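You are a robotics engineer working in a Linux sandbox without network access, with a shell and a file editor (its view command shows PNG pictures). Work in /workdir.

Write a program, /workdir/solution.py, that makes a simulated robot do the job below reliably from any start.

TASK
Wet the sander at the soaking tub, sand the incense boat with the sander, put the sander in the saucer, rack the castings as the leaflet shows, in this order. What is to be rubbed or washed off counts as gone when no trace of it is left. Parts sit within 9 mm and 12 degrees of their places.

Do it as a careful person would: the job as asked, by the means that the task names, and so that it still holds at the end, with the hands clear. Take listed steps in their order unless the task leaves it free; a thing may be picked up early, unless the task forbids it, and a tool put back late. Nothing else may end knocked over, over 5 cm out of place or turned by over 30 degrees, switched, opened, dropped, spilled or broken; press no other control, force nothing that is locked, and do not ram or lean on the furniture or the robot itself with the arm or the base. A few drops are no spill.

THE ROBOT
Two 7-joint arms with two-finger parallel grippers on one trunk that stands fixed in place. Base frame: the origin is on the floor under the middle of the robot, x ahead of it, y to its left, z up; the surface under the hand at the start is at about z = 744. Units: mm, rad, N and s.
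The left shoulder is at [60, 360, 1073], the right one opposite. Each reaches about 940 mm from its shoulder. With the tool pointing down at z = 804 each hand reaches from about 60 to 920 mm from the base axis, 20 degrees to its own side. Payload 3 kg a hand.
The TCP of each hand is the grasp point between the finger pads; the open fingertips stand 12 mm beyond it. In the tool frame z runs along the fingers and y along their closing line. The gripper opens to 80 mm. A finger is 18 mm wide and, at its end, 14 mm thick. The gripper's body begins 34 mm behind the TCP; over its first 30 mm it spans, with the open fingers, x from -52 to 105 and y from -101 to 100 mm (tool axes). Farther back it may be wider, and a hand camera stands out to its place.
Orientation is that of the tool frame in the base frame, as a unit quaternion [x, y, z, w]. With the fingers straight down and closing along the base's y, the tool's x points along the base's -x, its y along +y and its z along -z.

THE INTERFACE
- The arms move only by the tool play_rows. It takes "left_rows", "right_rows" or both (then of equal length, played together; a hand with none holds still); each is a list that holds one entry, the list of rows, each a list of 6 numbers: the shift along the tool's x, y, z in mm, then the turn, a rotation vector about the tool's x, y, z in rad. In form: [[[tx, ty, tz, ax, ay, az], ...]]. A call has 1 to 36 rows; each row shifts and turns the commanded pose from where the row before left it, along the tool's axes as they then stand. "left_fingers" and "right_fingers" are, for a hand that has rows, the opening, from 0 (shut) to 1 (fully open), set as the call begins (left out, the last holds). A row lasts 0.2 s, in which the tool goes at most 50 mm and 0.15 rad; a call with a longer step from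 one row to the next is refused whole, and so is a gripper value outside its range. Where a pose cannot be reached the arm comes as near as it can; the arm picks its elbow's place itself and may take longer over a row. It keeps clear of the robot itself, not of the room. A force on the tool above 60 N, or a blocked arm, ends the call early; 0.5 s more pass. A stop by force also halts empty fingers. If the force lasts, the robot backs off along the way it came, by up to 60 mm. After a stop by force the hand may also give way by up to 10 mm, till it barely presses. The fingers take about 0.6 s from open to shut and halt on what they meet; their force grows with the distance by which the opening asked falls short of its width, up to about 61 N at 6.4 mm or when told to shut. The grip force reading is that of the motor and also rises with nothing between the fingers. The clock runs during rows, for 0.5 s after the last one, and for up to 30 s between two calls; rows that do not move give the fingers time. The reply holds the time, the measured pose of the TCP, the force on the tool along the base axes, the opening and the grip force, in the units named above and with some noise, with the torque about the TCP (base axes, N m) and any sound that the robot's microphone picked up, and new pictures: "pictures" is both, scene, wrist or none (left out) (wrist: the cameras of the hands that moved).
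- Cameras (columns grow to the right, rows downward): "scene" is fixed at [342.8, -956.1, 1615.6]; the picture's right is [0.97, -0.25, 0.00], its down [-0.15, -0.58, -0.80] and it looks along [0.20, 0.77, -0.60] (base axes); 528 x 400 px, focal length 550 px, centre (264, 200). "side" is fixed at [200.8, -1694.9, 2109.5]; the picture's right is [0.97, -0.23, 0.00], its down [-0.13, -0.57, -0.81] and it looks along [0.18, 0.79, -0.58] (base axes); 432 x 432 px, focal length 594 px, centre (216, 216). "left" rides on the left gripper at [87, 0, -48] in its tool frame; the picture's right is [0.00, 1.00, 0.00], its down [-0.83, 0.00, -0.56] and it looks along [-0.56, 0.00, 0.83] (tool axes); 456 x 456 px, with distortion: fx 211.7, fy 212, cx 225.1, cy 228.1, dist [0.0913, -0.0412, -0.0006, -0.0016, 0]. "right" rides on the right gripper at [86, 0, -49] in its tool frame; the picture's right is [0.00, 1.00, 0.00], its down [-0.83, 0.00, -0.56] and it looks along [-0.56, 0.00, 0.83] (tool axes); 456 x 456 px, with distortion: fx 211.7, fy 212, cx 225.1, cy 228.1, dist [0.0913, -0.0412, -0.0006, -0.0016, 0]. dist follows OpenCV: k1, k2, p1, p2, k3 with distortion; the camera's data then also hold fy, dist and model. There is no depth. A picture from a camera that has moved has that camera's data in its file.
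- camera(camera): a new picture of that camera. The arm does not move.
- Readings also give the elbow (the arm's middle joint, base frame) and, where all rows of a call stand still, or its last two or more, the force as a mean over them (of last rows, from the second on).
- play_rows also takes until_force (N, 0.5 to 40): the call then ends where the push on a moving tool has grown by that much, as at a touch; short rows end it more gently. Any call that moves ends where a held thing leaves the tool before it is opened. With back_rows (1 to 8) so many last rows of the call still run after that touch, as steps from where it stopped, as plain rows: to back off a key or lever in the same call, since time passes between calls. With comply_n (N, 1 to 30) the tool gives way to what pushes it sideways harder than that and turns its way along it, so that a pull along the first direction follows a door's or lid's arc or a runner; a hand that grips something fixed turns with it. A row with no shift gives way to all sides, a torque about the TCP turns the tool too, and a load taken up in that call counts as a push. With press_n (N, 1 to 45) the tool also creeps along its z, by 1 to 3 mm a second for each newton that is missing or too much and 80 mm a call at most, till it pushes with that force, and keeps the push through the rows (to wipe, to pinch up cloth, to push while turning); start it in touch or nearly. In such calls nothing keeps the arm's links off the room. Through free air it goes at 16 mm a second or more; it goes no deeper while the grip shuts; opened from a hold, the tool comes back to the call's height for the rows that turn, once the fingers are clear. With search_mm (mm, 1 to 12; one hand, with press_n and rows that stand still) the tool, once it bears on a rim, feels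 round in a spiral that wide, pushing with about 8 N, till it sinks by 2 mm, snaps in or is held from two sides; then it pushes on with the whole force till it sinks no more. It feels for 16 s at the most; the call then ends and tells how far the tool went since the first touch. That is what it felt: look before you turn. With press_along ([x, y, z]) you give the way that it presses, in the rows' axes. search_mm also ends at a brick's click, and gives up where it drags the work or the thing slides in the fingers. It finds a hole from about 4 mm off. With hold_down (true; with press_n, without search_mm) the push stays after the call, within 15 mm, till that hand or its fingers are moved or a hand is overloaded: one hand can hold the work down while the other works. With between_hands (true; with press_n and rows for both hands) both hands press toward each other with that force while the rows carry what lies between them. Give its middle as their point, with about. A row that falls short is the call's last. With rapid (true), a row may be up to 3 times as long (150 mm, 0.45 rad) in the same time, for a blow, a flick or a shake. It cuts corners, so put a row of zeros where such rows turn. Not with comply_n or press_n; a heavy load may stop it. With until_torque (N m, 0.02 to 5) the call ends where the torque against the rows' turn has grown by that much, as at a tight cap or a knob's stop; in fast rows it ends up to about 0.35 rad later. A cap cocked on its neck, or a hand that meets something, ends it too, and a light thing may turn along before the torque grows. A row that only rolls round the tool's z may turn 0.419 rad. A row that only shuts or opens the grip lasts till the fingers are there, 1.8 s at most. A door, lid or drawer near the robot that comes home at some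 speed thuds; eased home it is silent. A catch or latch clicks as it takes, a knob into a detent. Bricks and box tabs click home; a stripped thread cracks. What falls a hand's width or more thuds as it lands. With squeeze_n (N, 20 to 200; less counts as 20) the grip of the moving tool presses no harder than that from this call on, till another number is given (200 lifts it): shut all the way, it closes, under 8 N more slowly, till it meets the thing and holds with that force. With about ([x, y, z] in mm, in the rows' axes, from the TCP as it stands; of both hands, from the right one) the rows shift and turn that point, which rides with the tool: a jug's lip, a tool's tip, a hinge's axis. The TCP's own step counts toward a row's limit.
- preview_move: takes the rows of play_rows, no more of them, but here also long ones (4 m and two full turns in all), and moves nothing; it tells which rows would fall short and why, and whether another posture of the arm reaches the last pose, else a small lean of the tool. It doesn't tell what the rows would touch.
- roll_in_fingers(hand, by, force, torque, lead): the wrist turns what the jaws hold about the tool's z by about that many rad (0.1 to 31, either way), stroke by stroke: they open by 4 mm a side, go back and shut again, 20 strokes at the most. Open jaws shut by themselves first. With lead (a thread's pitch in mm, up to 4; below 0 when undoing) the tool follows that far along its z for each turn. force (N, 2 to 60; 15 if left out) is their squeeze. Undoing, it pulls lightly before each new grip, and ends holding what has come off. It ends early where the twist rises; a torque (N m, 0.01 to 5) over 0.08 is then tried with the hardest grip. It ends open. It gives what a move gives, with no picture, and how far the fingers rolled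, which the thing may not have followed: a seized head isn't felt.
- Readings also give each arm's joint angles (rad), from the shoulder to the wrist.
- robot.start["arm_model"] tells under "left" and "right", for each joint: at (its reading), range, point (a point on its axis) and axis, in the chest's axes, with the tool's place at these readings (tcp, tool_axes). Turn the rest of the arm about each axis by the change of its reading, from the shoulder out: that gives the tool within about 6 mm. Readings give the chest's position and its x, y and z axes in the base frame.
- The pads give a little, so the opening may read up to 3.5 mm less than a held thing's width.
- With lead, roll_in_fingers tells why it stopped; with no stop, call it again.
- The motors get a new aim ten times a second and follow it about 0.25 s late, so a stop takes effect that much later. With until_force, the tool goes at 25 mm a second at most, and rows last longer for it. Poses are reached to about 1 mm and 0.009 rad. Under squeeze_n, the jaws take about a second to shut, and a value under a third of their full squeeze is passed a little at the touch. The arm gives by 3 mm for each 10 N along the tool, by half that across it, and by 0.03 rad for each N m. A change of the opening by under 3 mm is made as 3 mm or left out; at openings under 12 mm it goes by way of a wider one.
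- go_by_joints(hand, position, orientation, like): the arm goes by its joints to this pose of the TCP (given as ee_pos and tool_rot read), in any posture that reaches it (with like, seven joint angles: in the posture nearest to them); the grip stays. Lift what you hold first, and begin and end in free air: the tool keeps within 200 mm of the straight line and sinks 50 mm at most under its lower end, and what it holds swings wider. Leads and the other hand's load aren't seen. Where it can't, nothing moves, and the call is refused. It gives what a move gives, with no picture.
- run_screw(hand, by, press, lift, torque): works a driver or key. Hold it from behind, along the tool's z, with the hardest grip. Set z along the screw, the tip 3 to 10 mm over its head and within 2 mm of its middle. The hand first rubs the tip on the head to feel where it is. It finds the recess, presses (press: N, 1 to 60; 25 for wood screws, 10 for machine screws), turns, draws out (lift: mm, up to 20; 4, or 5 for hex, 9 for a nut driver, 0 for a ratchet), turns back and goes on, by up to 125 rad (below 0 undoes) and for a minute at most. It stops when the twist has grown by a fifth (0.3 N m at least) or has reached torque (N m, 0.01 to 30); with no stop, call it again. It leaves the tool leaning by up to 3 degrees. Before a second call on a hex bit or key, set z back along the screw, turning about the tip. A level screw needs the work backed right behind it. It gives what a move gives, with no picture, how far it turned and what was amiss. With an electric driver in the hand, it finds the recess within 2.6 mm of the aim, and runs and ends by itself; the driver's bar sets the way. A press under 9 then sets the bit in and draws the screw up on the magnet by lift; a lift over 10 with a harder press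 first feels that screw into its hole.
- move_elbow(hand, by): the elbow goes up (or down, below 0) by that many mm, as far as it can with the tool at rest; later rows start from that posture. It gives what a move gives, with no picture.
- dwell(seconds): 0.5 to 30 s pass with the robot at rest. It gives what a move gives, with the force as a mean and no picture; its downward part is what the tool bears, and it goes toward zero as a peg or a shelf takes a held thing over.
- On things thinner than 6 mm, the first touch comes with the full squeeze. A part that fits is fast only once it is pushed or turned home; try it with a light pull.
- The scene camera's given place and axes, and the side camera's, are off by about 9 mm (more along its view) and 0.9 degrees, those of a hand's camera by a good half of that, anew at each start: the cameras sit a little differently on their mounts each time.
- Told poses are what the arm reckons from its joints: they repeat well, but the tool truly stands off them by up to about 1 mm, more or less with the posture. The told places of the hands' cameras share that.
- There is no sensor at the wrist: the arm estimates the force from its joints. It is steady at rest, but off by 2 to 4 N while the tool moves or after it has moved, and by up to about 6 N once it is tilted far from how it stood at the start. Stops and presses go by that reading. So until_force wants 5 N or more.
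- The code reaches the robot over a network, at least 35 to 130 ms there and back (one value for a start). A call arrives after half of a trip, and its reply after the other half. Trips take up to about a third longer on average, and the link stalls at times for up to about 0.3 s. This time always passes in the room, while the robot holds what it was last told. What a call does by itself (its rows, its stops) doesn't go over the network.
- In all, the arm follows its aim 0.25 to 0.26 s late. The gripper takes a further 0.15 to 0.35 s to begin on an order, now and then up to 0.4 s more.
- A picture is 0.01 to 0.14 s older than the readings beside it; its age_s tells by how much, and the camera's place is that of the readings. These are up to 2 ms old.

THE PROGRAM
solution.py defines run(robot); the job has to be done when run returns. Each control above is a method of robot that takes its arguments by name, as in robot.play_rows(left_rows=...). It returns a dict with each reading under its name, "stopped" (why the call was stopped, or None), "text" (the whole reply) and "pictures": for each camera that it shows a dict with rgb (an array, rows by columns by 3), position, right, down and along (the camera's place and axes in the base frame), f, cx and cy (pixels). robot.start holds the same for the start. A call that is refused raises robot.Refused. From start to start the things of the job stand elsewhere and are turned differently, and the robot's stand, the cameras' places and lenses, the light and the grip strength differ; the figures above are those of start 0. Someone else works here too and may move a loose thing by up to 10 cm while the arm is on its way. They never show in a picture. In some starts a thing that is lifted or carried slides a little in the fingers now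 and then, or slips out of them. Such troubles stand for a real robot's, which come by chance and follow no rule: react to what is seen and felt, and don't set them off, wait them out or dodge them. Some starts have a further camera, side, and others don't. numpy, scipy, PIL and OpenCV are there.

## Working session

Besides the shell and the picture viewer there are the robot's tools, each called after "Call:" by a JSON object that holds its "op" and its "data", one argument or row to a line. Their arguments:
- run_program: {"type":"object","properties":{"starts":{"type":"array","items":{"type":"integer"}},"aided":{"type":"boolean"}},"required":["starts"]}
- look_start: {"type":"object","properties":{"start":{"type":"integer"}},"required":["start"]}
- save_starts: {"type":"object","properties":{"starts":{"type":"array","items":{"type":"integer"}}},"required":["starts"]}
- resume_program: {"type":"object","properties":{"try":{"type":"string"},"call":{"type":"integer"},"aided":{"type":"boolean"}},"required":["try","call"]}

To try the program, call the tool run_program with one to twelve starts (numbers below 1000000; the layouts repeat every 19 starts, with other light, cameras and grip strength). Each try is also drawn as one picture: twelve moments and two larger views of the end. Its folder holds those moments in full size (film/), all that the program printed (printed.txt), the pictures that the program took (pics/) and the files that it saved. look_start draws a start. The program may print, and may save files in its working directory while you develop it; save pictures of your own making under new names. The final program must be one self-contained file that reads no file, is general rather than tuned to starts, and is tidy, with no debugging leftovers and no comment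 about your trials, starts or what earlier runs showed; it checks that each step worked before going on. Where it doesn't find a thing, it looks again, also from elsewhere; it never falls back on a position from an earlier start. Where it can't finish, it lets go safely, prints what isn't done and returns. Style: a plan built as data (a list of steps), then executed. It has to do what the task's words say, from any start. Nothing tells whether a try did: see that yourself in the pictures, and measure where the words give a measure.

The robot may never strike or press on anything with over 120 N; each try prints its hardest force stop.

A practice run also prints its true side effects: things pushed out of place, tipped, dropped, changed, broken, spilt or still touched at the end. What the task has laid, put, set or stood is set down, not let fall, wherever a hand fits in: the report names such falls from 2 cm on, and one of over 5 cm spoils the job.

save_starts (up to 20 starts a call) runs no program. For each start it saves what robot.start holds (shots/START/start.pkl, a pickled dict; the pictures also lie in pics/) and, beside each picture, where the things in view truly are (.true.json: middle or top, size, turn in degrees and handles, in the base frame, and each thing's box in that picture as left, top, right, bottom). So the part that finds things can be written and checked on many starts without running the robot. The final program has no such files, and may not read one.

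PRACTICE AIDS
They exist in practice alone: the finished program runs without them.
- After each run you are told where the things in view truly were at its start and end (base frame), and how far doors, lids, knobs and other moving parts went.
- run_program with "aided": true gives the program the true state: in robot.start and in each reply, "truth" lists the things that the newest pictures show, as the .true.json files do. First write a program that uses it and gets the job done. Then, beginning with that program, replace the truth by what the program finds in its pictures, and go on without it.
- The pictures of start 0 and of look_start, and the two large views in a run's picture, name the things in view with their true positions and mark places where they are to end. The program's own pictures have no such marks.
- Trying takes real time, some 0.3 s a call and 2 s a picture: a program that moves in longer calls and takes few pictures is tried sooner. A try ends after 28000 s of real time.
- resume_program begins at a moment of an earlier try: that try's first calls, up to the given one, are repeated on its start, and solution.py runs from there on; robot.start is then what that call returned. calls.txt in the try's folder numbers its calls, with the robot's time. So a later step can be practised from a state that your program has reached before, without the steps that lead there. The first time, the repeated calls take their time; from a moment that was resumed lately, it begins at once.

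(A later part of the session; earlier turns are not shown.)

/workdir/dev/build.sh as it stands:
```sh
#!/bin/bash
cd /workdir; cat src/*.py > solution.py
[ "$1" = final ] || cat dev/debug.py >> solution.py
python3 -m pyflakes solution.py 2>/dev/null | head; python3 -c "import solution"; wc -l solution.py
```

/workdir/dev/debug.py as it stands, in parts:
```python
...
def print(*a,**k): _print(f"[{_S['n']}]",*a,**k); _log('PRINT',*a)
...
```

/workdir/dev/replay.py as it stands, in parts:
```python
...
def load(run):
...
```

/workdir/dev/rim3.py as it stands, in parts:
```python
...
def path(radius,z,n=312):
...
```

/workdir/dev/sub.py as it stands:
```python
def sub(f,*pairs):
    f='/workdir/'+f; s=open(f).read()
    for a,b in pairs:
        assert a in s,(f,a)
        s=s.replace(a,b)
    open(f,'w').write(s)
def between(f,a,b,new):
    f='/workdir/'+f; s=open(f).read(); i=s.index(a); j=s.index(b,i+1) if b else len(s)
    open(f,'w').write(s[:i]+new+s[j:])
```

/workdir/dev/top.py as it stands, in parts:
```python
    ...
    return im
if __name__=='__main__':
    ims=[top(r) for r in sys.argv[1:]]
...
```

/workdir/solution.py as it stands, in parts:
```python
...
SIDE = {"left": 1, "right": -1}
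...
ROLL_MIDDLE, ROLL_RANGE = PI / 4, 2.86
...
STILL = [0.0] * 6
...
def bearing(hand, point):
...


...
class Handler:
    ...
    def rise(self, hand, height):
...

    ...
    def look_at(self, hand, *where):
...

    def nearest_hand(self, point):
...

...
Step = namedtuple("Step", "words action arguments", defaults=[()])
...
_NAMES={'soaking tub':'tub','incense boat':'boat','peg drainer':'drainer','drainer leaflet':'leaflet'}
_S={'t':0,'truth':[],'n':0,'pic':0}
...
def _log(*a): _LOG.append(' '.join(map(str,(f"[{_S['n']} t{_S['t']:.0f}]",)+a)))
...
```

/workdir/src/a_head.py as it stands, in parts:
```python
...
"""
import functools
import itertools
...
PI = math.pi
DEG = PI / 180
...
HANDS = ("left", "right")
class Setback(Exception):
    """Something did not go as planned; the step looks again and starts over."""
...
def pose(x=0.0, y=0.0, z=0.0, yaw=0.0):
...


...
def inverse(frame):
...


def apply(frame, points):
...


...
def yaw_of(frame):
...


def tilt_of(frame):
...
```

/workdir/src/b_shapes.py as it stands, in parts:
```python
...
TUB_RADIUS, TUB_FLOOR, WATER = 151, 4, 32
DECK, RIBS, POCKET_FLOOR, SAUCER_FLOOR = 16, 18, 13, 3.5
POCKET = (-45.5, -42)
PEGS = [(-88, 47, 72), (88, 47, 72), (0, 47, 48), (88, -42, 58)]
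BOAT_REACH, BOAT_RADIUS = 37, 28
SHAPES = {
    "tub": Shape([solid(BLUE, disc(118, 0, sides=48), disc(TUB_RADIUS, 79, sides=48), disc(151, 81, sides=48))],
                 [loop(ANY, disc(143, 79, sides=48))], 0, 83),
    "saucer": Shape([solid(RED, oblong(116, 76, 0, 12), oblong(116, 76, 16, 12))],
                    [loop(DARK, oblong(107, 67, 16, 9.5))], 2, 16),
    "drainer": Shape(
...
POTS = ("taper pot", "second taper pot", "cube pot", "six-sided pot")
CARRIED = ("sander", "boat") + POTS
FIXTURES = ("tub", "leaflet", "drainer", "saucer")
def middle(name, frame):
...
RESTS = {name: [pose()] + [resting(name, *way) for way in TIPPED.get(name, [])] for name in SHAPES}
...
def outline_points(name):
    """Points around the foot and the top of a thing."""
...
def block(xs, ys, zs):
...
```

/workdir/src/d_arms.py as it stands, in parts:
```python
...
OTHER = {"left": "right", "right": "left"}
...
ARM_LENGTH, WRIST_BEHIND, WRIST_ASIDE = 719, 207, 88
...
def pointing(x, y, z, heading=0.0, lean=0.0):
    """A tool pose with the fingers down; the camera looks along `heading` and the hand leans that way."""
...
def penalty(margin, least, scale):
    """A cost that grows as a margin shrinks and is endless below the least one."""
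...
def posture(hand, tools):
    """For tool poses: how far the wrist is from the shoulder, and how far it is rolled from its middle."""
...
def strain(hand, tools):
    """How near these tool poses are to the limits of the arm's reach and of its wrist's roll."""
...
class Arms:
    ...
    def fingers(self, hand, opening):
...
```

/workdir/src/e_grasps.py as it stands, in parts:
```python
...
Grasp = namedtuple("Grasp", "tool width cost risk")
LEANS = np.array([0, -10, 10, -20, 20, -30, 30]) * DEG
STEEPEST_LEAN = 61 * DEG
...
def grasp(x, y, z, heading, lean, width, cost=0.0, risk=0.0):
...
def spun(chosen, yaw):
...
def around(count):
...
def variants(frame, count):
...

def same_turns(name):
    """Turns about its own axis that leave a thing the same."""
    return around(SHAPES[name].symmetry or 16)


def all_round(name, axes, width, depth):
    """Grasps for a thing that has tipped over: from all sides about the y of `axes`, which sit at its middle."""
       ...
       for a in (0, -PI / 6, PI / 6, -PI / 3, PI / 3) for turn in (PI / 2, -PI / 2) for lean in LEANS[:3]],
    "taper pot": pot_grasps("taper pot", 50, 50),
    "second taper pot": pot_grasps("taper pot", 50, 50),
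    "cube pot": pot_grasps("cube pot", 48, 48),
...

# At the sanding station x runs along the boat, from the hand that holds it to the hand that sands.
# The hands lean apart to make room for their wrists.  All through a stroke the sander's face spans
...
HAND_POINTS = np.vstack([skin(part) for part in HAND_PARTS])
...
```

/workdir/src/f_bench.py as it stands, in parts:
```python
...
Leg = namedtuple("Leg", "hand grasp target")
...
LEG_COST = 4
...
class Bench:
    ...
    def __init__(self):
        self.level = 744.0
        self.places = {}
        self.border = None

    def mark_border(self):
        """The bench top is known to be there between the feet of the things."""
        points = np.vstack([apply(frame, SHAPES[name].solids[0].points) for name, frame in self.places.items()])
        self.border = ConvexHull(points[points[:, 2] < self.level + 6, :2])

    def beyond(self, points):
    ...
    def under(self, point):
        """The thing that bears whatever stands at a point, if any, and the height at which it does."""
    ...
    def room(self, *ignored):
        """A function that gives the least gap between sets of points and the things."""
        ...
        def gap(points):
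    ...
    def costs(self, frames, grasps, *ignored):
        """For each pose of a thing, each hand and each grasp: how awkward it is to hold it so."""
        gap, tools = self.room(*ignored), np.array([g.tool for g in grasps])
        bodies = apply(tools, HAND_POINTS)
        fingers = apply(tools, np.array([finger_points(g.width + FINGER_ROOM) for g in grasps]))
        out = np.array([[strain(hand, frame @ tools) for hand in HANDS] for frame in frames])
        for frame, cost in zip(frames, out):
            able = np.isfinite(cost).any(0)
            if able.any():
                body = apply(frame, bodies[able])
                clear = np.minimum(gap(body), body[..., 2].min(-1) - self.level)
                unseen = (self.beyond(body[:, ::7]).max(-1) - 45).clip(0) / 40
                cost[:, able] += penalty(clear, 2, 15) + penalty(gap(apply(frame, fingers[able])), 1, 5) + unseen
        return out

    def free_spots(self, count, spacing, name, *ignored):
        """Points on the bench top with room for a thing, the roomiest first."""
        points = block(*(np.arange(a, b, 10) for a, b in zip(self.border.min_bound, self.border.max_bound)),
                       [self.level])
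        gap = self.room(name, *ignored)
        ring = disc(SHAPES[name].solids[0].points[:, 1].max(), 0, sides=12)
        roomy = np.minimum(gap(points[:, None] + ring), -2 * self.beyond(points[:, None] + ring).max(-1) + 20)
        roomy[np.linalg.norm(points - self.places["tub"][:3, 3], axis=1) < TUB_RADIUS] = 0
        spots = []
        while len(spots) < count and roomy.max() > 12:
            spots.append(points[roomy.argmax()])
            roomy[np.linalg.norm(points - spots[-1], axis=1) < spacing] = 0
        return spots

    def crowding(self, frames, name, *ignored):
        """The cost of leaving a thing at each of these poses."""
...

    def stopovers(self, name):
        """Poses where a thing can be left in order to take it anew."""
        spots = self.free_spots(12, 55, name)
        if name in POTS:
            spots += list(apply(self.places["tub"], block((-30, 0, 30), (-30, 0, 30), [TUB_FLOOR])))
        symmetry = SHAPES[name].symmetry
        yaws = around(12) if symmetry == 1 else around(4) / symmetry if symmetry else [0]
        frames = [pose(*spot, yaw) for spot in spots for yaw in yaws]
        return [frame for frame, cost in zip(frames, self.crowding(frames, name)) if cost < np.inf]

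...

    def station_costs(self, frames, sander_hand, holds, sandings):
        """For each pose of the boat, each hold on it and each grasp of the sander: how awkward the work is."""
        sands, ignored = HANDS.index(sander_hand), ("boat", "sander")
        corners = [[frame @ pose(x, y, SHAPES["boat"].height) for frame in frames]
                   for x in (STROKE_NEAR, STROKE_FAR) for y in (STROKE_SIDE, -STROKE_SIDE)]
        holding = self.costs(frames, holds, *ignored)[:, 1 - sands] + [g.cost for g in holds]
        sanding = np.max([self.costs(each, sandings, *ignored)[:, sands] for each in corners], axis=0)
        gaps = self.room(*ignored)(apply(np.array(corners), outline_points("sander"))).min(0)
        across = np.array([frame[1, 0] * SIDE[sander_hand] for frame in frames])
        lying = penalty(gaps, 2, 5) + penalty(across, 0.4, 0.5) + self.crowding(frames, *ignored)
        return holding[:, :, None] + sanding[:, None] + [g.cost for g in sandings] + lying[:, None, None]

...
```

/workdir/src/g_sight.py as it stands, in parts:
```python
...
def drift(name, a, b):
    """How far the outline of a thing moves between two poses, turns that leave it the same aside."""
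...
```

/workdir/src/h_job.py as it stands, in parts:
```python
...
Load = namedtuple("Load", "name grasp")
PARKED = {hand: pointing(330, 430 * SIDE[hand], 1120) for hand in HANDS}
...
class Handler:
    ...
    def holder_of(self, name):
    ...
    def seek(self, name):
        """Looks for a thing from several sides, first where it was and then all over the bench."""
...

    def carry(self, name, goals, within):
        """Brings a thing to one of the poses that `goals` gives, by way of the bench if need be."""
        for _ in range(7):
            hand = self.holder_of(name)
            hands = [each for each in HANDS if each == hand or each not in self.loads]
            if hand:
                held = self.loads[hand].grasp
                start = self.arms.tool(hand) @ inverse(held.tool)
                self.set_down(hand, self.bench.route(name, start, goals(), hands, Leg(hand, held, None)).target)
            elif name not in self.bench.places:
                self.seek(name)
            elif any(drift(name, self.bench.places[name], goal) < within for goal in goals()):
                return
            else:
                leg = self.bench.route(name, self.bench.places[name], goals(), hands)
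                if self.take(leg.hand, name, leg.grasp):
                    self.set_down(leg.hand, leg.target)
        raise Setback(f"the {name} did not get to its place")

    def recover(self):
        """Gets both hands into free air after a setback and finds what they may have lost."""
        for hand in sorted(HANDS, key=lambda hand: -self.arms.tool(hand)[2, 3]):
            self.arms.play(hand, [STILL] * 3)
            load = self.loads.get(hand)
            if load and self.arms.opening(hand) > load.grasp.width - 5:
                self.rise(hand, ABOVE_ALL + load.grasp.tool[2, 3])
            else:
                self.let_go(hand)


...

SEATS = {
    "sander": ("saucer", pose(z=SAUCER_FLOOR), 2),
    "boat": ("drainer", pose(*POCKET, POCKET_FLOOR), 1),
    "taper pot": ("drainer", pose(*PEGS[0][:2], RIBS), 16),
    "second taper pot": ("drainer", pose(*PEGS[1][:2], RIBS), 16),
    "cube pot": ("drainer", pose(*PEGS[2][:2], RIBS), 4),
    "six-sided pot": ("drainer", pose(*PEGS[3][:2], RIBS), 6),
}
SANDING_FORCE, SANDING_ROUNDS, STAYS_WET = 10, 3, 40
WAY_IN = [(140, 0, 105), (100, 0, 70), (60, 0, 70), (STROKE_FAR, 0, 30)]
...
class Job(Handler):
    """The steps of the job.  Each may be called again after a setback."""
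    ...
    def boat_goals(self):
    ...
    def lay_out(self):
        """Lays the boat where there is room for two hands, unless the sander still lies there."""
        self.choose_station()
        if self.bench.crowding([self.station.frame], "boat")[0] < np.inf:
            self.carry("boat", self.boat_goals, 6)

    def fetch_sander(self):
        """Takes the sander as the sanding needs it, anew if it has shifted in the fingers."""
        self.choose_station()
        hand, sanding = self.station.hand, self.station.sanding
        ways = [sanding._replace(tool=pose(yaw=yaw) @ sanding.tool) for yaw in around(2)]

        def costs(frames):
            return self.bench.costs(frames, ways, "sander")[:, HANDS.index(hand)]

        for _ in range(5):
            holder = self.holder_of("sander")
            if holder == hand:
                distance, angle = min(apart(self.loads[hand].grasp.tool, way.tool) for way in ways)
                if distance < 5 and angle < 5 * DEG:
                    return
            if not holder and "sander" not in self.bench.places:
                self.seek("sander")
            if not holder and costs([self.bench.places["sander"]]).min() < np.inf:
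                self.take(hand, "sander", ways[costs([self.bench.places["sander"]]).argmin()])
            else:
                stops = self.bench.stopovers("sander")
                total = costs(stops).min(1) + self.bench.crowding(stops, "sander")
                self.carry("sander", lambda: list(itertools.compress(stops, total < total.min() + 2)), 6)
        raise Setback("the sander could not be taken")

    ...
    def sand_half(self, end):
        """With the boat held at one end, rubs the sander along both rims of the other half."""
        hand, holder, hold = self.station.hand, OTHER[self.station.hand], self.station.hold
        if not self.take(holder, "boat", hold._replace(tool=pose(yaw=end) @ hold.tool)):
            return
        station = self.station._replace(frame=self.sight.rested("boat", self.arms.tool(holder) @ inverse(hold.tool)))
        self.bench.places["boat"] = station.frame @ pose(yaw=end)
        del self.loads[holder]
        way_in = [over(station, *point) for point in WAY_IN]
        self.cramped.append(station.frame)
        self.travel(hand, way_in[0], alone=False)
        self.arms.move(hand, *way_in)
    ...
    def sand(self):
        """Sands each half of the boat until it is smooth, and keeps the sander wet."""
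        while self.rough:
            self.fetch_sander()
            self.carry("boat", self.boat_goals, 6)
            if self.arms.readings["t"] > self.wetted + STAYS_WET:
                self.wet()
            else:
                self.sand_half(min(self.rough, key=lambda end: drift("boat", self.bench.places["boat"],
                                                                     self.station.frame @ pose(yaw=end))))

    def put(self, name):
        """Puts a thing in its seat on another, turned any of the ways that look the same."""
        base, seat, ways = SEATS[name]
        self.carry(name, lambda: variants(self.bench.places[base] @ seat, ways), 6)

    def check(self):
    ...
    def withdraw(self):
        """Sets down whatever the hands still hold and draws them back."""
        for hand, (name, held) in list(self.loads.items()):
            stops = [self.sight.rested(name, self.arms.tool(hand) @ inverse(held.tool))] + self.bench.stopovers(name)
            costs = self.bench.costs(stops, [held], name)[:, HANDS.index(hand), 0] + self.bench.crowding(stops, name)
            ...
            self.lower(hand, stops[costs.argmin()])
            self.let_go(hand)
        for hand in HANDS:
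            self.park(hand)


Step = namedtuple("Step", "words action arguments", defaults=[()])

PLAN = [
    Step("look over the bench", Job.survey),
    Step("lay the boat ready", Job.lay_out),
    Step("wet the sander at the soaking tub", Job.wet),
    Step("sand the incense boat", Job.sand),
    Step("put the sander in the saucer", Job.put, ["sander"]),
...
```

```bash
cd /workdir; python3 - <<'EOF'
import sys; sys.path.insert(0,'dev')
from sub import *
between('src/e_grasps.py','def same_turns','# At the sanding station','''def all_round(name, heading, width, depths):
    """Grasps from all round one closing line, by which a thing that has tipped over is stood up again."""
    centre, grasps = pose(0, 0, SHAPES[name].height / 2, heading), []
    core = apply(inverse(centre), SHAPES[name].solids[0].points).max(0) - depths
    for quarter, lean in itertools.product(around(4), np.array([0, 15, 30, 37, 45, 53, 60, 75]) * DEG):
        tool = pointing(0, 0, 0, 0, quarter + lean)
        tool[:3, 3] = core * (-3 * tool[:3, 2]).clip(-1, 1)
        grasps.append(Grasp(centre @ tool, width, 3, 0))
    return grasps


def pot_grasps(name, width, lying_width):
    height = SHAPES[name].height
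    by_the_top = [grasp(0, 0, height - depth, PI / 2, lean, width, cost, risk) for lean in LEANS[:5]
                  for depth, cost, risk in ((14, 0, 0), (9, 0.4, 0), (3, 1, 0), (-3, 3, 0.04), (-5.5, 8, 0.1))]
    by_the_ends = [Grasp(inverse(RESTS[name][1]) @ pointing(0, 0, width - 4, heading, lean), height, 5, 0.01)
                   for heading in (PI / 2, -PI / 2) for lean in LEANS[:5]]
    return by_the_top + by_the_ends + all_round(name, 0, lying_width, (21, 0, 12))


GRASPS = {
    "sander": [grasp(x, 0, 33, heading, lean, width, cost) for lean in LEANS
               for x, heading, width, cost in ((0, 0, 41, 0), (-23, 0, 41, 2), (23, 0, 41, 2), (0, PI / 2, 68, 3))]
    + all_round("sander", 0, 41, (14, 0, 12)) + all_round("sander", PI / 2, 68, (12, 0, 12)),
    "boat": [grasp(x, 0, 21 + 7 * abs(lean), heading, lean, 2 * BOAT_RADIUS, (x / 22) ** 2)
             for x in (0, -22, 22, -37, 37) for heading in around(2) for lean in LEANS]
    + [grasp(-BOAT_REACH - 25 * math.cos(a), -25 * math.sin(a), 23 + 7 * abs(lean), a + turn, lean, 6.5, 5, 0.02)
       for a in (0, -PI / 6, PI / 6, -PI / 3, PI / 3) for turn in (PI / 2, -PI / 2) for lean in LEANS[:3]],
    "taper pot": pot_grasps("taper pot", 50, 50),
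    "second taper pot": pot_grasps("taper pot", 50, 50),
    "cube pot": pot_grasps("cube pot", 48, 48),
    "six-sided pot": pot_grasps("six-sided pot", 50, 57),
}
# How many ways round a thing can be turned that come to the same, for a grasp or in its seat.
WAYS = {name: SHAPES[name].symmetry or 16 for name in CARRIED} | {"sander": 2}

''')
sub('src/f_bench.py',
('''        """The bench top is known to be there between the feet of the things."""
        points = np.vstack([apply(frame, SHAPES[name].solids[0].points) for name, frame in self.places.items()])
        self.border = ConvexHull(points[points[:, 2] < self.level + 6, :2])
''','''        """The bench top is known to be there under the things and between them."""
        self.border = ConvexHull(np.vstack([apply(frame, SHAPES[name].solids[0].points)[:, :2]
                                            for name, frame in self.places.items()]))

    def supposing(self, name, frame=None):
        """The bench as it would be with a thing somewhere else, or without it."""
        other = copy.copy(self)
        other.places = {key: place for key, place in {**self.places, name: frame}.items() if place is not None}
        return other
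'''),
('''        self.border = None
''','''        self.border = None
        self.mishaps = []
'''))
between('src/f_bench.py','        for frame, cost in zip(frames, out):','    def free_spots','''        for frame, cost in zip(frames, out):
            lean = np.arccos((-tools[:, :3, 2] @ frame[2, :3]).clip(-1, 1))
            cost += np.where((lean < STEEPEST_LEAN) & (np.abs(tools[:, :3, 1] @ frame[2, :3]) < 0.37), 1.25 * lean, np.inf)
            for hand, tool in self.mishaps:
                cost[HANDS.index(hand)] += 5 * (np.abs((frame @ tools - tool) / [0.2, 0.2, 0.2, 15]).max((1, 2)) < 1)
            able = np.isfinite(cost).any(0)
            if able.any():
                body = apply(frame, bodies[able])
                clear = np.minimum(gap(body), body[..., 2].min(-1) - self.level)
                unseen = (self.beyond(body[:, HAND_POINTS[:, 2] > -160][:, ::7]).max(-1) - 25).clip(0) / 40
                cost[:, able] += penalty(clear, 2, 15) + penalty(gap(apply(frame, fingers[able])), 1, 5) + unseen
        return out

    def handling(self, name, frames, grasps):
        """The same for a thing turned whichever way round is best, and that turn."""
        turns = around(WAYS[name])
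        costs = self.costs(frames, [spun(g, turn) for g in grasps for turn in turns], name)
        costs = costs.reshape(len(frames), len(HANDS), len(grasps), -1)
        return costs.min(-1), turns[costs.argmin(-1)]

''')
between('src/f_bench.py','    def stopovers','    def station_costs','''    def stopovers(self, name, tipped=False):
        """Poses where a thing can be left in order to take it anew."""
        spots = self.free_spots(20, 45, name)
        if name in POTS:
            spots += list(apply(self.places["tub"], block((-30, 0, 30), (-30, 0, 30), [TUB_FLOOR])))
        lies = [pose(yaw=yaw / WAYS[name]) for yaw in around(max(12 // WAYS[name], 1))]
        if tipped:
            lies += [pose(yaw=yaw) @ rest for rest in RESTS[name][1:3] for yaw in around(8)]
        frames = [pose(*spot) @ lie for spot in spots for lie in lies]
        return list(itertools.compress(frames, self.crowding(frames, name) < np.inf)) if frames else []

    def route(self, name, goals, hands, begun=None):
        """The next leg of the easiest way to one of the goals, if there is one.

        A thing that is already held has `begun` a leg, whose target is where it is now.
        """
        grasps = GRASPS[name] + ([begun.grasp] if begun else [])
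        fee = np.array([[g.cost if hand in hands else np.inf for g in grasps] for hand in HANDS])
        risks = np.array([g.risk for g in grasps])
        if begun:
            start, first, first_turns = begun.target, np.full(fee.shape, np.inf), np.zeros(fee.shape)
            first[HANDS.index(begun.hand), -1], fee[:, -1] = 0, np.inf
        else:
            start = self.places[name]
            (first,), (first_turns,) = self.handling(name, [start], grasps)
            first += fee
        others = self.room(name, *FIXTURES)
        goals = [goal for goal in goals if others(apply(goal, outline_points(name))) > 3]
        if not goals or first.min() == np.inf:
            return None

        def best(frames, onward, turns):
            ways = np.linalg.norm(np.array(frames)[:, :2, 3] - start[:2, 3], axis=1)[:, None, None]
            total = first + onward + ways * (risks + 0.001)
            at, hand, chosen = np.unravel_index(total.argmin(), total.shape)
            turn = first_turns[hand, chosen]
            target = frames[at] @ pose(yaw=turns[at, hand, chosen] - turn)
            return total.min(), Leg(HANDS[hand], spun(grasps[chosen], turn), target)

        at_goals, goal_turns = self.handling(name, goals, grasps)
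        cost, leg = best(goals, at_goals, goal_turns)
        for tipped, bearable in ((False, 2.5 * LEG_COST), (True, 10 * LEG_COST)):
            if cost > bearable and at_goals.min() < np.inf and (stops := self.stopovers(name, tipped)):
                (at_stops, stop_turns), at_end = self.handling(name, stops, grasps), at_goals.min(0)
                stay = self.crowding(stops, name) + LEG_COST
                for _ in range(4):
                    onward = at_stops + (stay + (at_stops + fee + 300 * risks + at_end).min((1, 2)))[:, None, None]
                    at_end = np.minimum(at_end, onward.min(0))
                cost, leg = best(goals + stops, np.r_[at_goals, onward], np.r_[goal_turns, stop_turns])
        return leg if cost < np.inf else None

''')
sub('src/a_head.py',('import functools','import copy\nimport functools'))
between('src/h_job.py','    def carry(','    def recover','''    def next_leg(self, bench, name, goals, *freed):
        """The next leg for a thing, by the hands that hold nothing else than it or the freed things."""
        hands = [hand for hand in HANDS if hand not in self.loads or self.loads[hand].name in (name, *freed)]
        hand, begun = self.holder_of(name), None
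        if hand:
            begun = Leg(hand, self.loads[hand].grasp, self.arms.tool(hand) @ inverse(self.loads[hand].grasp.tool))
        return bench.route(name, goals, hands, begun)

    def go_leg(self, name, leg):
        if self.holder_of(name) or self.take(leg.hand, name, leg.grasp):
            self.set_down(leg.hand, leg.target)

    def make_way(self, name, goals):
        """Moves a thing aside that lies in the way of another, or that keeps a hand busy which is needed."""
        for other in CARRIED:
            if other != name and self.next_leg(self.bench.supposing(other), name, goals, other):
                stops = self.bench.stopovers(other, tipped=True)
                while (leg := self.next_leg(self.bench, other, stops)) and (
                        near := [math.dist(stop[:3, 3], leg.target[:3, 3]) < 20 for stop in stops]).count(True):
                    if self.next_leg(self.bench.supposing(other, leg.target), name, goals, other):
                        return self.go_leg(other, leg)
                    stops = [stop for stop, tried in zip(stops, near) if not tried]
        raise Setback(f"no hand can bring the {name} to its place")

    def lies(self, name, goals):
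        """Whether a thing was last seen at one of these poses."""
        return name in self.bench.places and any(drift(name, self.bench.places[name], each) < 6
                                                 for goal in goals for each in variants(goal, WAYS[name]))

    def carry(self, name, goals):
        """Brings a thing to one of the poses that `goals` gives, by way of the bench if need be."""
        for _ in range(9):
            if self.lies(name, goals()):
                return
            if name not in self.bench.places and not self.holder_of(name):
                self.seek(name)
            elif leg := self.next_leg(self.bench, name, goals()):
                self.go_leg(name, leg)
            else:
                self.make_way(name, goals())
        raise Setback(f"the {name} did not get to its place")

''')
between('src/h_job.py','SEATS = {','SANDING_FORCE,','''SEATS = {
    "sander": ("saucer", pose(z=SAUCER_FLOOR)),
    "boat": ("drainer", pose(*POCKET, POCKET_FLOOR)),
    **{name: ("drainer", pose(x, y, RIBS)) for name, (x, y, _) in zip(POTS, PEGS)},
}
''')
sub('src/h_job.py',
('self.carry("boat", self.boat_goals, 6)\n\n    def fetch','self.carry("boat", self.boat_goals)\n\n    def fetch'),
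('''[sanding._replace(tool=pose(yaw=yaw) @ sanding.tool) for yaw in around(2)]''','[sanding, spun(sanding, PI)]'),
('total < total.min() + 2)), 6)','total < total.min() + 2)))'),
('hold._replace(tool=pose(yaw=end) @ hold.tool)','spun(hold, end)'),
('''        while self.rough:
            self.fetch_sander()
            self.carry("boat", self.boat_goals, 6)
            if self.arms''','''        for _ in range(30):
            if not self.rough:
                return
            self.fetch_sander()
            if not self.lies("boat", self.boat_goals()):
                self.carry("boat", self.boat_goals)
            elif self.arms'''),
('''self.station.frame @ pose(yaw=end))))

''','''self.station.frame @ pose(yaw=end))))
        raise Setback("the sanding does not get on")

'''),
('''        """Puts a thing in its seat on another, turned any of the ways that look the same."""
        base, seat, ways = SEATS[name]
        self.carry(name, lambda: variants(self.bench.places[base] @ seat, ways), 6)
''','''        """Puts a thing in its seat on another."""
        base, seat = SEATS[name]
        self.carry(name, lambda: [self.bench.places[base] @ seat])
'''))
between('src/h_job.py','        for hand, (name, held) in list(self.loads.items()):','        for hand in HANDS:\n            self.park(hand)\n\n\nStep','''        for name, _ in list(self.loads.values()):
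            stops = self.bench.stopovers(name)
            self.carry(name, lambda: stops)
''')
EOF
cat > dev/mc.py <<'EOF'
# logic-only Monte Carlo of the planner
from lib import *
import traceback
L=pickle.load(open('/workdir/dev/layouts.pkl','rb'))
def fm(f,n=None):
    p=middle(n,f) if n else f[:3,3]
    t=tilt_of(f)/DEG
    return f"({p[0]:.0f},{p[1]:.0f},{yaw_of(f)/DEG if t<45 else math.atan2(f[1,2],f[0,2])/DEG:.0f}{'' if t<1 else f' T{t:.0f}'})"
def wl(t): return round(math.acos(np.clip(-t[2,2],-1,1))/DEG)
def layout(s):
    P=dict(L[s][0]); tub=P['tub']
    d=(P['taper pot']+P['second taper pot'])[:2,3]/2-tub[:2,3]; psi=math.atan2(d[1],d[0])
    if 'leaflet' in P: psi=yaw_of(P['leaflet'])+PI/2
    elif abs(psi)>.5: psi=yaw_of(P['drainer'])+PI/2
    T=pose(*tub[:3,3],psi)
    P.setdefault('leaflet',T@pose(285,-255,0,-PI/2))
    return P,T
class R:
    class Refused(Exception): pass
    start={'t':0}
class FA(Arms):
    def __init__(s): s.robot=R; s.readings={'t':0}; s.t={h:PARKED[h] for h in HANDS}
    def tool(s,h): return s.t[h]
    def play(s,*a,**k): pass
    def feel(s,h,t,**k): s.t[h]=t; return False
    def move(s,h,*w,**k): s.t[h]=w[-1]
class Sim(Job):
    def __init__(s,lay,seed,moves,slips):
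        Job.__init__(s,R); s.arms=FA(); P,s.T=layout(lay); B=s.bench; B.places.update(P); B.level=P['tub'][2,3]; B.mark_border()
        s.rng=np.random.default_rng(seed*100+lay); s.out=[]; s.nt=s.ns=0
        s.moves=set(s.rng.integers(0,12,moves)); s.slips=set(s.rng.integers(0,12,slips))
    def survey(s): pass
    def check(s):
        for n in SEATS: s.put(n)
    def travel(s,h,t,alone=True):
        if alone: s.arms.t[OTHER[h]]=PARKED[OTHER[h]]
        if strain(h,t)==np.inf and posture(h,t)[0]>ARM_LENGTH: raise Setback('reach')
        s.arms.t[h]=t
    def park(s,h): s.arms.t[h]=PARKED[h]
    def observe(s,*a): pass
    def recover(s): pass
    def ontable(s,n,f):
        q=apply(inverse(s.T)@f,SHAPES[n].solids[0].points); return q[:,0].min()>-180 and q[:,1].max()<190 and q[:,1].min()>-660
    def disturb(s,name):
        B=s.bench
        n=name if name in('sander','boat') and s.rng.random()<.6 else s.rng.choice(['drainer','saucer'])
        on=[o for o in CARRIED if o in B.places and B.under(B.places[o][:3,3])[0]==n]
        if on or n not in B.places: return
        for _ in range(30):
            a,d=s.rng.uniform(0,2*PI),s.rng.uniform(50,100); f=pose(d*math.cos(a),d*math.sin(a))@B.places[n]
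            pts=apply(f,np.vstack([np.linspace(p,q,8) for p,q in zip(SHAPES[n].solids[0].points,np.roll(SHAPES[n].solids[0].points,1,0))]))
            if s.ontable(n,f) and B.room(n)(pts)>8 and math.dist(f[:2,3],B.places['tub'][:2,3])>160:
                B.places[n]=f; s.out.append(f'MOVED {n}{fm(f)}'); raise Setback('moved')
    def take(s,h,n,g):
        s.nt+=1; B=s.bench; s.travel(h,B.places[n]@g.tool)
        if s.nt-1 in s.moves: s.disturb(n)
        c=B.costs([B.places[n]],[g],n)[0,HANDS.index(h),0]
        if c==np.inf: s.out.append('nofit'); return False
        s.out.append(f'{n[:4]}:{h[0]} w{g.width:.0f} l{wl(B.places[n]@g.tool)} c{c:.0f}')
        s.loads[h]=Load(n,g); del B.places[n]; s.arms.readings['t']+=25; return True
    def set_down(s,h,t):
        s.ns+=1; B=s.bench; n,g=s.loads.pop(h); a=s.arms.t[h]; s.travel(h,t@g.tool); s.arms.readings['t']+=25
        if s.ns-1 in s.slips:
            for _ in range(200):
                p=a[:3,3]+s.rng.random()*(t[:3,3]-a[:3,3])+s.rng.normal(0,20,3); base,z=B.under(p)
                rest=RESTS[n][s.rng.choice([0,1,1,1,2]) if n in POTS else s.rng.choice([0,0,1,2,3,4]) if n=='sander' else 0]
                f=pose(p[0],p[1],z,s.rng.uniform(0,2*PI))@rest
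                pts=apply(f,outline_points(n)); pts=np.vstack([pts,(pts+middle(n,f))/2])
                if s.ontable(n,f) and B.room(n)(pts)>1 and B.room(n)(middle(n,f)[None])>15: break
            else: f=t
            B.places[n]=f; s.out.append(f'SLIP {fm(f,n)}{base or ""}'); raise Setback('slip')
        B.places[n]=t; s.out.append(f'>{fm(t,n)} l{wl(t@g.tool)} c{B.costs([t],[g],n)[0,HANDS.index(h),0]:.0f} |'); return True
    def make_way(s,n,g): s.out.append('WAY'); Job.make_way(s,n,g)
    def sand_half(s,end):
        st=s.station; s.out.append(f'SAND {st.hand[0]}{fm(st.frame)}{wl(st.hold.tool)}/{wl(st.sanding.tool)} |'); del s.rough[end]; s.park(st.hand); s.arms.readings['t']+=100
def once(lay,seed,moves,slips,verbose):
    t=time.process_time(); j=Sim(lay,seed,moves,slips); ok=True
    for st in PLAN:
        for k in range(8):
            try: st.action(j,*st.arguments); break
            except Setback as e:
                if str(e) not in('moved','slip'): j.out.append(f'FAIL {st.words}: {e}'); ok=False; break
        if not ok: break
    print(lay,seed,'ok' if ok else 'FAILED',f'legs {j.ns} cpu {time.process_time()-t:.0f}',' '.join(j.out) if verbose else '' if ok else ' '.join(j.out[-7:]),flush=True)
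    if not ok: pickle.dump((j.bench.places,j.bench.level,j.bench.border,{h:(l.name,tuple(l.grasp)) for h,l in j.loads.items()}),open(f'/tmp/fail_{lay}_{seed}.pkl','wb'))
    return j
if __name__=='__main__':
    seed,moves,slips,v=map(int,sys.argv[1:5])
    for lay in map(int,sys.argv[5:]) if sys.argv[5:] else range(19): once(lay,seed,moves,slips,v)
EOF
export OMP_NUM_THREADS=1 OPENBLAS_NUM_THREADS=1; (python3 dev/mc.py 0 0 0 1 8 9 13 18 > /tmp/a.txt 2>&1 &  python3 dev/mc.py 0 0 0 1 0 3 12 4 > /tmp/b.txt 2>&1; wait); cat /tmp/a.txt /tmp/b.txt
```

```text
Traceback (most recent call last):
  File "/workdir/dev/mc.py", line 89, in <module>
    for lay in map(int,sys.argv[5:]) if sys.argv[5:] else range(19): once(lay,seed,moves,slips,v)
                                                                     ~~~~^^^^^^^^^^^^^^^^^^^^^^^^
  File "/workdir/dev/mc.py", line 80, in once
    try: st.action(j,*st.arguments); break
         ~~~~~~~~~^^^^^^^^^^^^^^^^^
  File "/workdir/solution.py", line 1346, in survey
    self.arms.play(hand, [STILL] * 5)
               ~~~^^^^^^^^^^^^^^^^^^^
  File "/workdir/solution.py", line 1175, in look_at
    def set_down(self, hand, target):
               ^^^^^^^^^^^^^^^
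  File "/workdir/solution.py", line 1154, in look
    raise Setback(f"the {hand} hand did not close on the {name} as it should")
       ^^^^^^^^^^^^^^^^^^^^
  File "/workdir/solution.py", line 646, in view
AttributeError: type object 'R' has no attribute 'camera'
Traceback (most recent call last):
  File "/workdir/dev/mc.py", line 89, in <module>
    for lay in map(int,sys.argv[5:]) if sys.argv[5:] else range(19): once(lay,seed,moves,slips,v)
                                                                     ~~~~^^^^^^^^^^^^^^^^^^^^^^^^
  File "/workdir/dev/mc.py", line 80, in once
    try: st.action(j,*st.arguments); break
         ~~~~~~~~~^^^^^^^^^^^^^^^^^
  File "/workdir/solution.py", line 1346, in survey
    self.arms.play(hand, [STILL] * 5)
               ~~~^^^^^^^^^^^^^^^^^^^
  File "/workdir/solution.py", line 1175, in look_at
    def set_down(self, hand, target):
               ^^^^^^^^^^^^^^^
  File "/workdir/solution.py", line 1154, in look
    raise Setback(f"the {hand} hand did not close on the {name} as it should")
       ^^^^^^^^^^^^^^^^^^^^
  File "/workdir/solution.py", line 646, in view
AttributeError: type object 'R' has no attribute 'camera'
```

```bash
cd /workdir; sed -i 's/try: st.action(j,\*st.arguments); break/try: getattr(j,st.action.__name__)(*st.arguments); break/' dev/mc.py; dev/build.sh; export OMP_NUM_THREADS=1 OPENBLAS_NUM_THREADS=1; (python3 dev/mc.py 0 0 0 1 8 9 13 18 > /tmp/a.txt 2>&1 &  python3 dev/mc.py 0 0 0 1 0 3 12 4 > /tmp/b.txt 2>&1; wait); cat /tmp/a.txt /tmp/b.txt
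```

```text
1622 solution.py
8 0 ok legs 12 cpu 6 sand:l w41 l14 c3 boat:r w56 l0 c1 >(647,-160,-105) l0 c1 | SAND l(647,-160,75)26/14 | boat:r w56 l0 c1 >(767,-170,150) l0 c1 | boat:r w56 l0 c1 >(647,-160,75) l0 c1 | SAND l(647,-160,75)26/14 | >(597,-70,-150) l14 c4 | sand:r w41 l10 c4 >(595,-301,-90) l10 c3 | boat:r w56 l30 c2 >(722,-341,-103) l30 c5 | tape:r w50 l20 c3 >(819,-320,122) l20 c1 | seco:l w50 l20 c2 >(657,-160,68) l20 c2 | seco:r w50 l0 c1 >(779,-491,-80) l0 c2 | cube:l w48 l0 c5 >(694,97,-30) l0 c2 | cube:r w48 l0 c3 >(799,-406,-13) l0 c2 | six-:r w50 l0 c2 >(692,-471,17) l0 c2 |
9 0 ok legs 12 cpu 10 sand:r w41 l14 c2 WAY >(646,-201,-90) l14 c1 | boat:r w56 l10 c2 >(596,-261,120) l10 c3 | sand:r w41 l10 c3 >(726,-271,-120) l10 c1 | sand:r w41 l14 c1 SAND r(596,-261,-60)26/14 | boat:l w56 l20 c4 >(566,-211,30) l20 c3 | boat:l w56 l10 c3 >(596,-261,-60) l10 c2 | SAND r(596,-261,-60)26/14 | >(536,-358,-93) l14 c3 | boat:r w56 l0 c3 >(667,-432,-97) l0 c3 | tape:r w50 l0 c2 >(760,-400,-7) l0 c1 | seco:r w50 l20 c2 >(739,-575,-7) l20 c2 | cube:r w48 l0 c6 >(658,62,30) l0 c1 | cube:r w48 l0 c1 >(750,-488,-7) l0 c2 | six-:r w50 l0 c2 >(651,-564,23) l0 c2 |
13 0 ok legs 10 cpu 14 sand:r w41 l14 c1 WAY >(770,-215,30) l14 c1 | boat:r w56 l20 c3 >(590,-225,-30) l20 c2 | sand:r w41 l14 c1 SAND r(590,-225,-30)26/14 | boat:l w56 l0 c5 >(590,-225,150) l0 c6 | SAND r(590,-225,-30)26/14 | >(471,-323,71) l14 c3 | boat:r w56 l0 c1 >(579,-379,-101) l0 c2 | tape:r w50 l0 c2 >(675,-355,12) l0 c1 | seco:r w50 l20 c2 >(641,-527,-11) l20 c2 | cube:r w48 l0 c5 >(635,80,30) l0 c1 | cube:r w48 l0 c1 >(658,-441,-11) l0 c2 | six-:r w50 l0 c2 >(554,-510,19) l0 c2 |
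18 0 ok legs 11 cpu 6 boat:r w56 l0 c1 >(607,-309,150) l0 c1 | sand:r w41 l14 c2 SAND r(607,-309,-30)26/14 | boat:l w56 l30 c3 >(527,-219,-150) l30 c3 | boat:l w56 l20 c2 >(527,-219,30) l20 c3 | boat:l w56 l30 c3 >(607,-309,-30) l30 c3 | SAND r(607,-309,-30)26/14 | >(481,-351,64) l14 c3 | boat:r w56 l0 c1 >(590,-467,-106) l0 c2 | tape:r w50 l0 c2 >(687,-450,-16) l0 c1 | seco:r w50 l10 c2 >(639,-620,-38) l10 c2 | cube:r w48 l0 c5 >(658,-1,30) l0 c1 | cube:r w48 l0 c1 >(663,-535,-16) l0 c2 | six-:r w50 l0 c2 >(553,-595,14) l0 c2 |
0 0 ok legs 12 cpu 9 boat:r w6 l0 c2 >(581,-6,60) l0 c1 | sand:r w41 l0 c3 >(501,24,180) l0 c1 | sand:r w41 l14 c2 SAND r(581,-6,-120)26/14 | boat:l w56 l30 c3 >(581,-6,-120) l30 c3 | SAND r(581,-6,-120)26/14 | >(539,-162,110) l14 c3 | boat:r w56 l10 c1 >(686,-97,-83) l10 c2 | tape:l w50 l20 c2 >(769,-44,97) l20 c2 | seco:l w50 l0 c2 >(551,-16,-23) l0 c1 | seco:r w50 l0 c1 >(790,-219,-128) l0 c2 | cube:l w48 l0 c6 >(535,321,30) l0 c2 | cube:l w48 l10 c2 >(551,34,30) l10 c1 | cube:r w48 l0 c1 >(780,-131,7) l0 c2 | six-:r w50 l0 c3 >(702,-229,37) l0 c2 |
3 0 ok legs 14 cpu 7 boat:r w56 l20 c2 >(729,-50,90) l20 c3 | sand:l w41 l14 c4 SAND l(729,-50,90)26/14 | boat:r w56 l0 c1 >(699,-90,150) l0 c1 | boat:r w56 l0 c1 >(729,-50,-90) l0 c1 | SAND l(729,-50,90)26/14 | >(629,-50,30) l14 c2 | sand:r w41 l0 c2 >(646,-235,86) l0 c2 | boat:r w56 l0 c1 >(792,-293,-91) l0 c3 | tape:l w50 l10 c2 >(689,-90,90) l10 c1 | tape:r w50 l20 c1 >(882,-252,89) l20 c2 | seco:l w50 l20 c2 >(689,-40,90) l20 c1 | seco:r w50 l20 c1 >(878,-428,-1) l20 c3 | cube:l w48 l0 c5 >(696,228,30) l0 c2 | cube:l w48 l10 c2 >(689,-90,-60) l10 c1 | cube:r w48 l10 c1 >(880,-340,-91) l10 c8 | six-:r w50 l10 c5 >(789,-426,29) l10 c2 |
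12 0 ok legs 13 cpu 10 boat:l w56 l10 c2 >(686,138,-135) l10 c1 | sand:l w41 l14 c2 SAND l(686,138,45)26/14 | boat:r w56 l10 c2 >(586,118,0) l10 c1 | boat:r w56 l10 c1 >(686,138,45) l10 c2 | SAND l(686,138,45)26/14 | >(589,-70,91) l14 c3 | boat:l w56 l0 c1 >(736,-33,-84) l0 c4 | tape:l w50 l20 c2 >(821,18,96) l20 c2 | seco:l w50 l0 c2 >(596,78,-23) l0 c1 | seco:r w50 l20 c1 >(839,-157,6) l20 c2 | cube:l w48 l0 c5 >(569,438,30) l0 c1 | cube:l w48 l10 c1 >(566,138,30) l10 c1 | cube:r w48 l10 c1 >(830,-69,-84) l10 c9 | six-:l w50 l0 c2 >(586,118,180) l0 c1 | six-:r w50 l0 c1 >(750,-166,96) l0 c2 |
4 0 ok legs 9 cpu 7 boat:r w56 l0 c1 >(477,-298,75) l0 c2 | sand:r w41 l14 c1 SAND r(477,-298,-105)26/14 | boat:l w6 l10 c3 >(477,-298,-105) l10 c3 | SAND r(477,-298,-105)26/14 | >(379,-380,-95) l14 c3 | boat:r w56 l0 c2 >(553,-404,-107) l0 c2 | tape:r w50 l0 c2 >(651,-390,-40) l0 c1 | seco:r w50 l0 c2 >(599,-558,-39) l0 c1 | cube:r w48 l0 c5 >(592,64,30) l0 c1 | cube:r w48 l0 c1 >(625,-474,-17) l0 c2 | six-:r w50 l20 c2 >(514,-532,133) l20 c2 |
```

```bash
cd /workdir; export OMP_NUM_THREADS=1 OPENBLAS_NUM_THREADS=1; (timeout 560 sh -c 'python3 dev/mc.py 0 0 0 0; python3 dev/mc.py 1 3 0 0; python3 dev/mc.py 2 3 0 0' > /tmp/a.txt 2>&1 & timeout 560 python3 dev/mc.py 3 1 3 0 > /tmp/b.txt 2>&1; wait); grep -c ok /tmp/a.txt; grep -v " ok " /tmp/a.txt; cat /tmp/b.txt; grep -h -A6 "boat w6" runs/0[12]*/log.txt | head -30
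```

```text
57
0 3 ok legs 16 cpu 28 
1 3 ok legs 12 cpu 11 
2 3 ok legs 16 cpu 17 
3 3 ok legs 16 cpu 9 
4 3 ok legs 13 cpu 20 
5 3 ok legs 12 cpu 11 
6 3 ok legs 13 cpu 8 
7 3 ok legs 13 cpu 17 
8 3 ok legs 16 cpu 21 
9 3 ok legs 14 cpu 18 
10 3 ok legs 13 cpu 18 
11 3 ok legs 13 cpu 9 
12 3 ok legs 18 cpu 26 
13 3 ok legs 14 cpu 22 
14 3 ok legs 10 cpu 8 
15 3 ok legs 15 cpu 14 
16 3 ok legs 13 cpu 9 
17 3 ok legs 10 cpu 7 
18 3 ok legs 15 cpu 11 
[35 t104] take right boat w6.5 z3 l0
[37 t112]   confirm boat True (633.5,90.9,744.6,9) 0.84 err [-0.5, -1.1, 0.6] 0.1 tilt 0
[41 t122]   took True 6.3
[41 t122] set down right (584.2,-6.7,744.6,60)
[43 t125]   in hand boat  [1.7, -0.4, -1.2] -0.4 err [-0.7, 0.2, -1.4] 0.1 tilt 0
[46 t131]   lowered -0.9 [0.5, -0.5, 1.0]
[50 t137]   confirm boat True (586.2,-7.8,744.6,60) 0.89 err [0.2, -1.8, 0.6] 0.1 tilt 0
--
[38 t110] take right boat w6.5 z3 l0
[41 t123]   confirm boat True (633.6,90.8,744.6,9) 0.85 err [-0.4, -1.2, 0.6] 0.1 tilt 0
[45 t133]   took True 6.3
[45 t133] set down right (584.1,-6.7,744.6,60)
[47 t137]   in hand boat  [1.6, -0.3, -0.7] -0.9 err [-0.4, -0.4, -0.3] -1.1 tilt 0
[51 t144]   lowered -0.6 [-0.1, -0.6, 0.3]
[55 t149]   confirm boat True (584.0,-8.3,744.6,60) 0.88 err [0.0, -2.3, 0.6] 0.2 tilt 0
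--
[106 t314] take right boat w6.5 z3 l0
[110 t327]   confirm boat True (718.5,-59.9,731.7,89) 0.84 err [-0.5, 0.1, 0.7] -0.1 tilt 0
[114 t337]   took True 5.9
[114 t337] set down right (718.8,-60.9,731.7,-90)
[116 t344]   in hand boat  [1.4, 0.2, -1.0] -1.1 err [-0.3, 0.7, 0.2] 1.0 tilt 0
[120 t352]   lowered -0.9 [0.0, 0.0, 0.8]
[124 t358]   confirm boat True (718.5,-61.3,731.7,-91) 0.88 err [-0.5, -0.3, 0.7] -0.4 tilt 0
--
[111 t323] take right boat w6.5 z3 l0
[113 t328]   confirm boat True (718.5,-59.9,732.0,89) 0.87 err [-0.5, 0.1, 1.0] -0.3 tilt 0
[117 t338]   took True 5.9
[117 t338] set down right (718.9,-60.9,732.0,-90)
[119 t345]   in hand boat  [-0.9, 0.3, -0.9] -0.3 err [0.1, -0.7, -0.1] -0.2 tilt 0
[123 t353]   lowered -0.9 [0.0, 0.2, -0.9]
```

```bash
cd /workdir; cat > dev/exp_drop.py <<'EOF'

def _drops(job):
    rng=np.random.default_rng(int(job.bench.places['tub'][0,3]*100)); B=job.bench; rec=[]
    for name in ('taper pot','second taper pot','six-sided pot','cube pot','sander','boat'):
        try:
            stops=B.stopovers(name)
            for _ in range(3):
                leg=job.next_leg(B,name,stops)
                if job.take(leg.hand,name,leg.grasp): break
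            h=leg.hand; job.rise(h,160)
            for _ in range(100):
                u=rng.uniform(-.1,1.1); p=B.places['tub'][:2,3]*(1-u)+B.places['drainer'][:2,3]*u+rng.normal(0,25,2)
                if name in('sander','boat') and u<.3 and rng.random()<.7: continue
                t=pointing(*p,B.level+100+leg.grasp.tool[2,3],bearing(h,p)+rng.uniform(-1,1),rng.uniform(-25,25)*DEG)
                if strain(h,t)<2 and B.room()(apply(t,HAND_POINTS))>20: break
            job.travel(h,t); job.arms.fingers(h,80); job.arms.play(h,[STILL]*8); del job.loads[h]
            ns=[]
            for k,turn in enumerate((0,1,-1)): job.look_at(h,p,160+20*k,turn); ns.append(_S['n'])
            c=[t for t in _S['truth'] if 'centre' in t and _NAMES.get(t['name'],t['name'])==name.replace('second ','')]
            twin=B.places.get('taper pot' if 'second' in name else 'second taper pot') if 'taper' in name else None
            if twin is not None: c=[t for t in c if math.dist(t['centre'],middle(name,twin))>20]
            if not c: _log('LOST',name); continue
            tr=min(c,key=lambda t:math.dist(t['centre'][:2],p)); q=np.array(tr['centre'])
            h=job.nearest_hand(q)
            for turn in (-2.2,-.75,.75,2.2): job.look_at(h,q+rng.normal(0,4,3),130,turn-SIDE[h]*ROLL_MIDDLE,-15*DEG); ns.append(_S['n'])
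            rec.append((name,p,ns,dict(B.places),B.level,tr)); print('DROP',name,p.round(),tr['centre'],tr['tilt'],B.under(q)[0])
            B.places[name]=pose(*(q-[0,0,SHAPES[name].height/2])); job.sight.views[name]=[]
            job.sight.missing=lambda v:[]
        except Exception as e:
            print(name,repr(e)); job.recover()
    pickle.dump(rec,open('drops.pkl','wb'))
PLAN[1:-1]=[Step('drops',_drops)]
EOF
dev/build.sh; cat dev/exp_drop.py >> solution.py; export OMP_NUM_THREADS=1 OPENBLAS_NUM_THREADS=1; nohup sh -c 'for s in 4 5 6 7 8 9; do python3 dev/mc.py $s 2 3 0; done' > /tmp/mc1.txt 2>&1 &
```

```text
1622 solution.py
```

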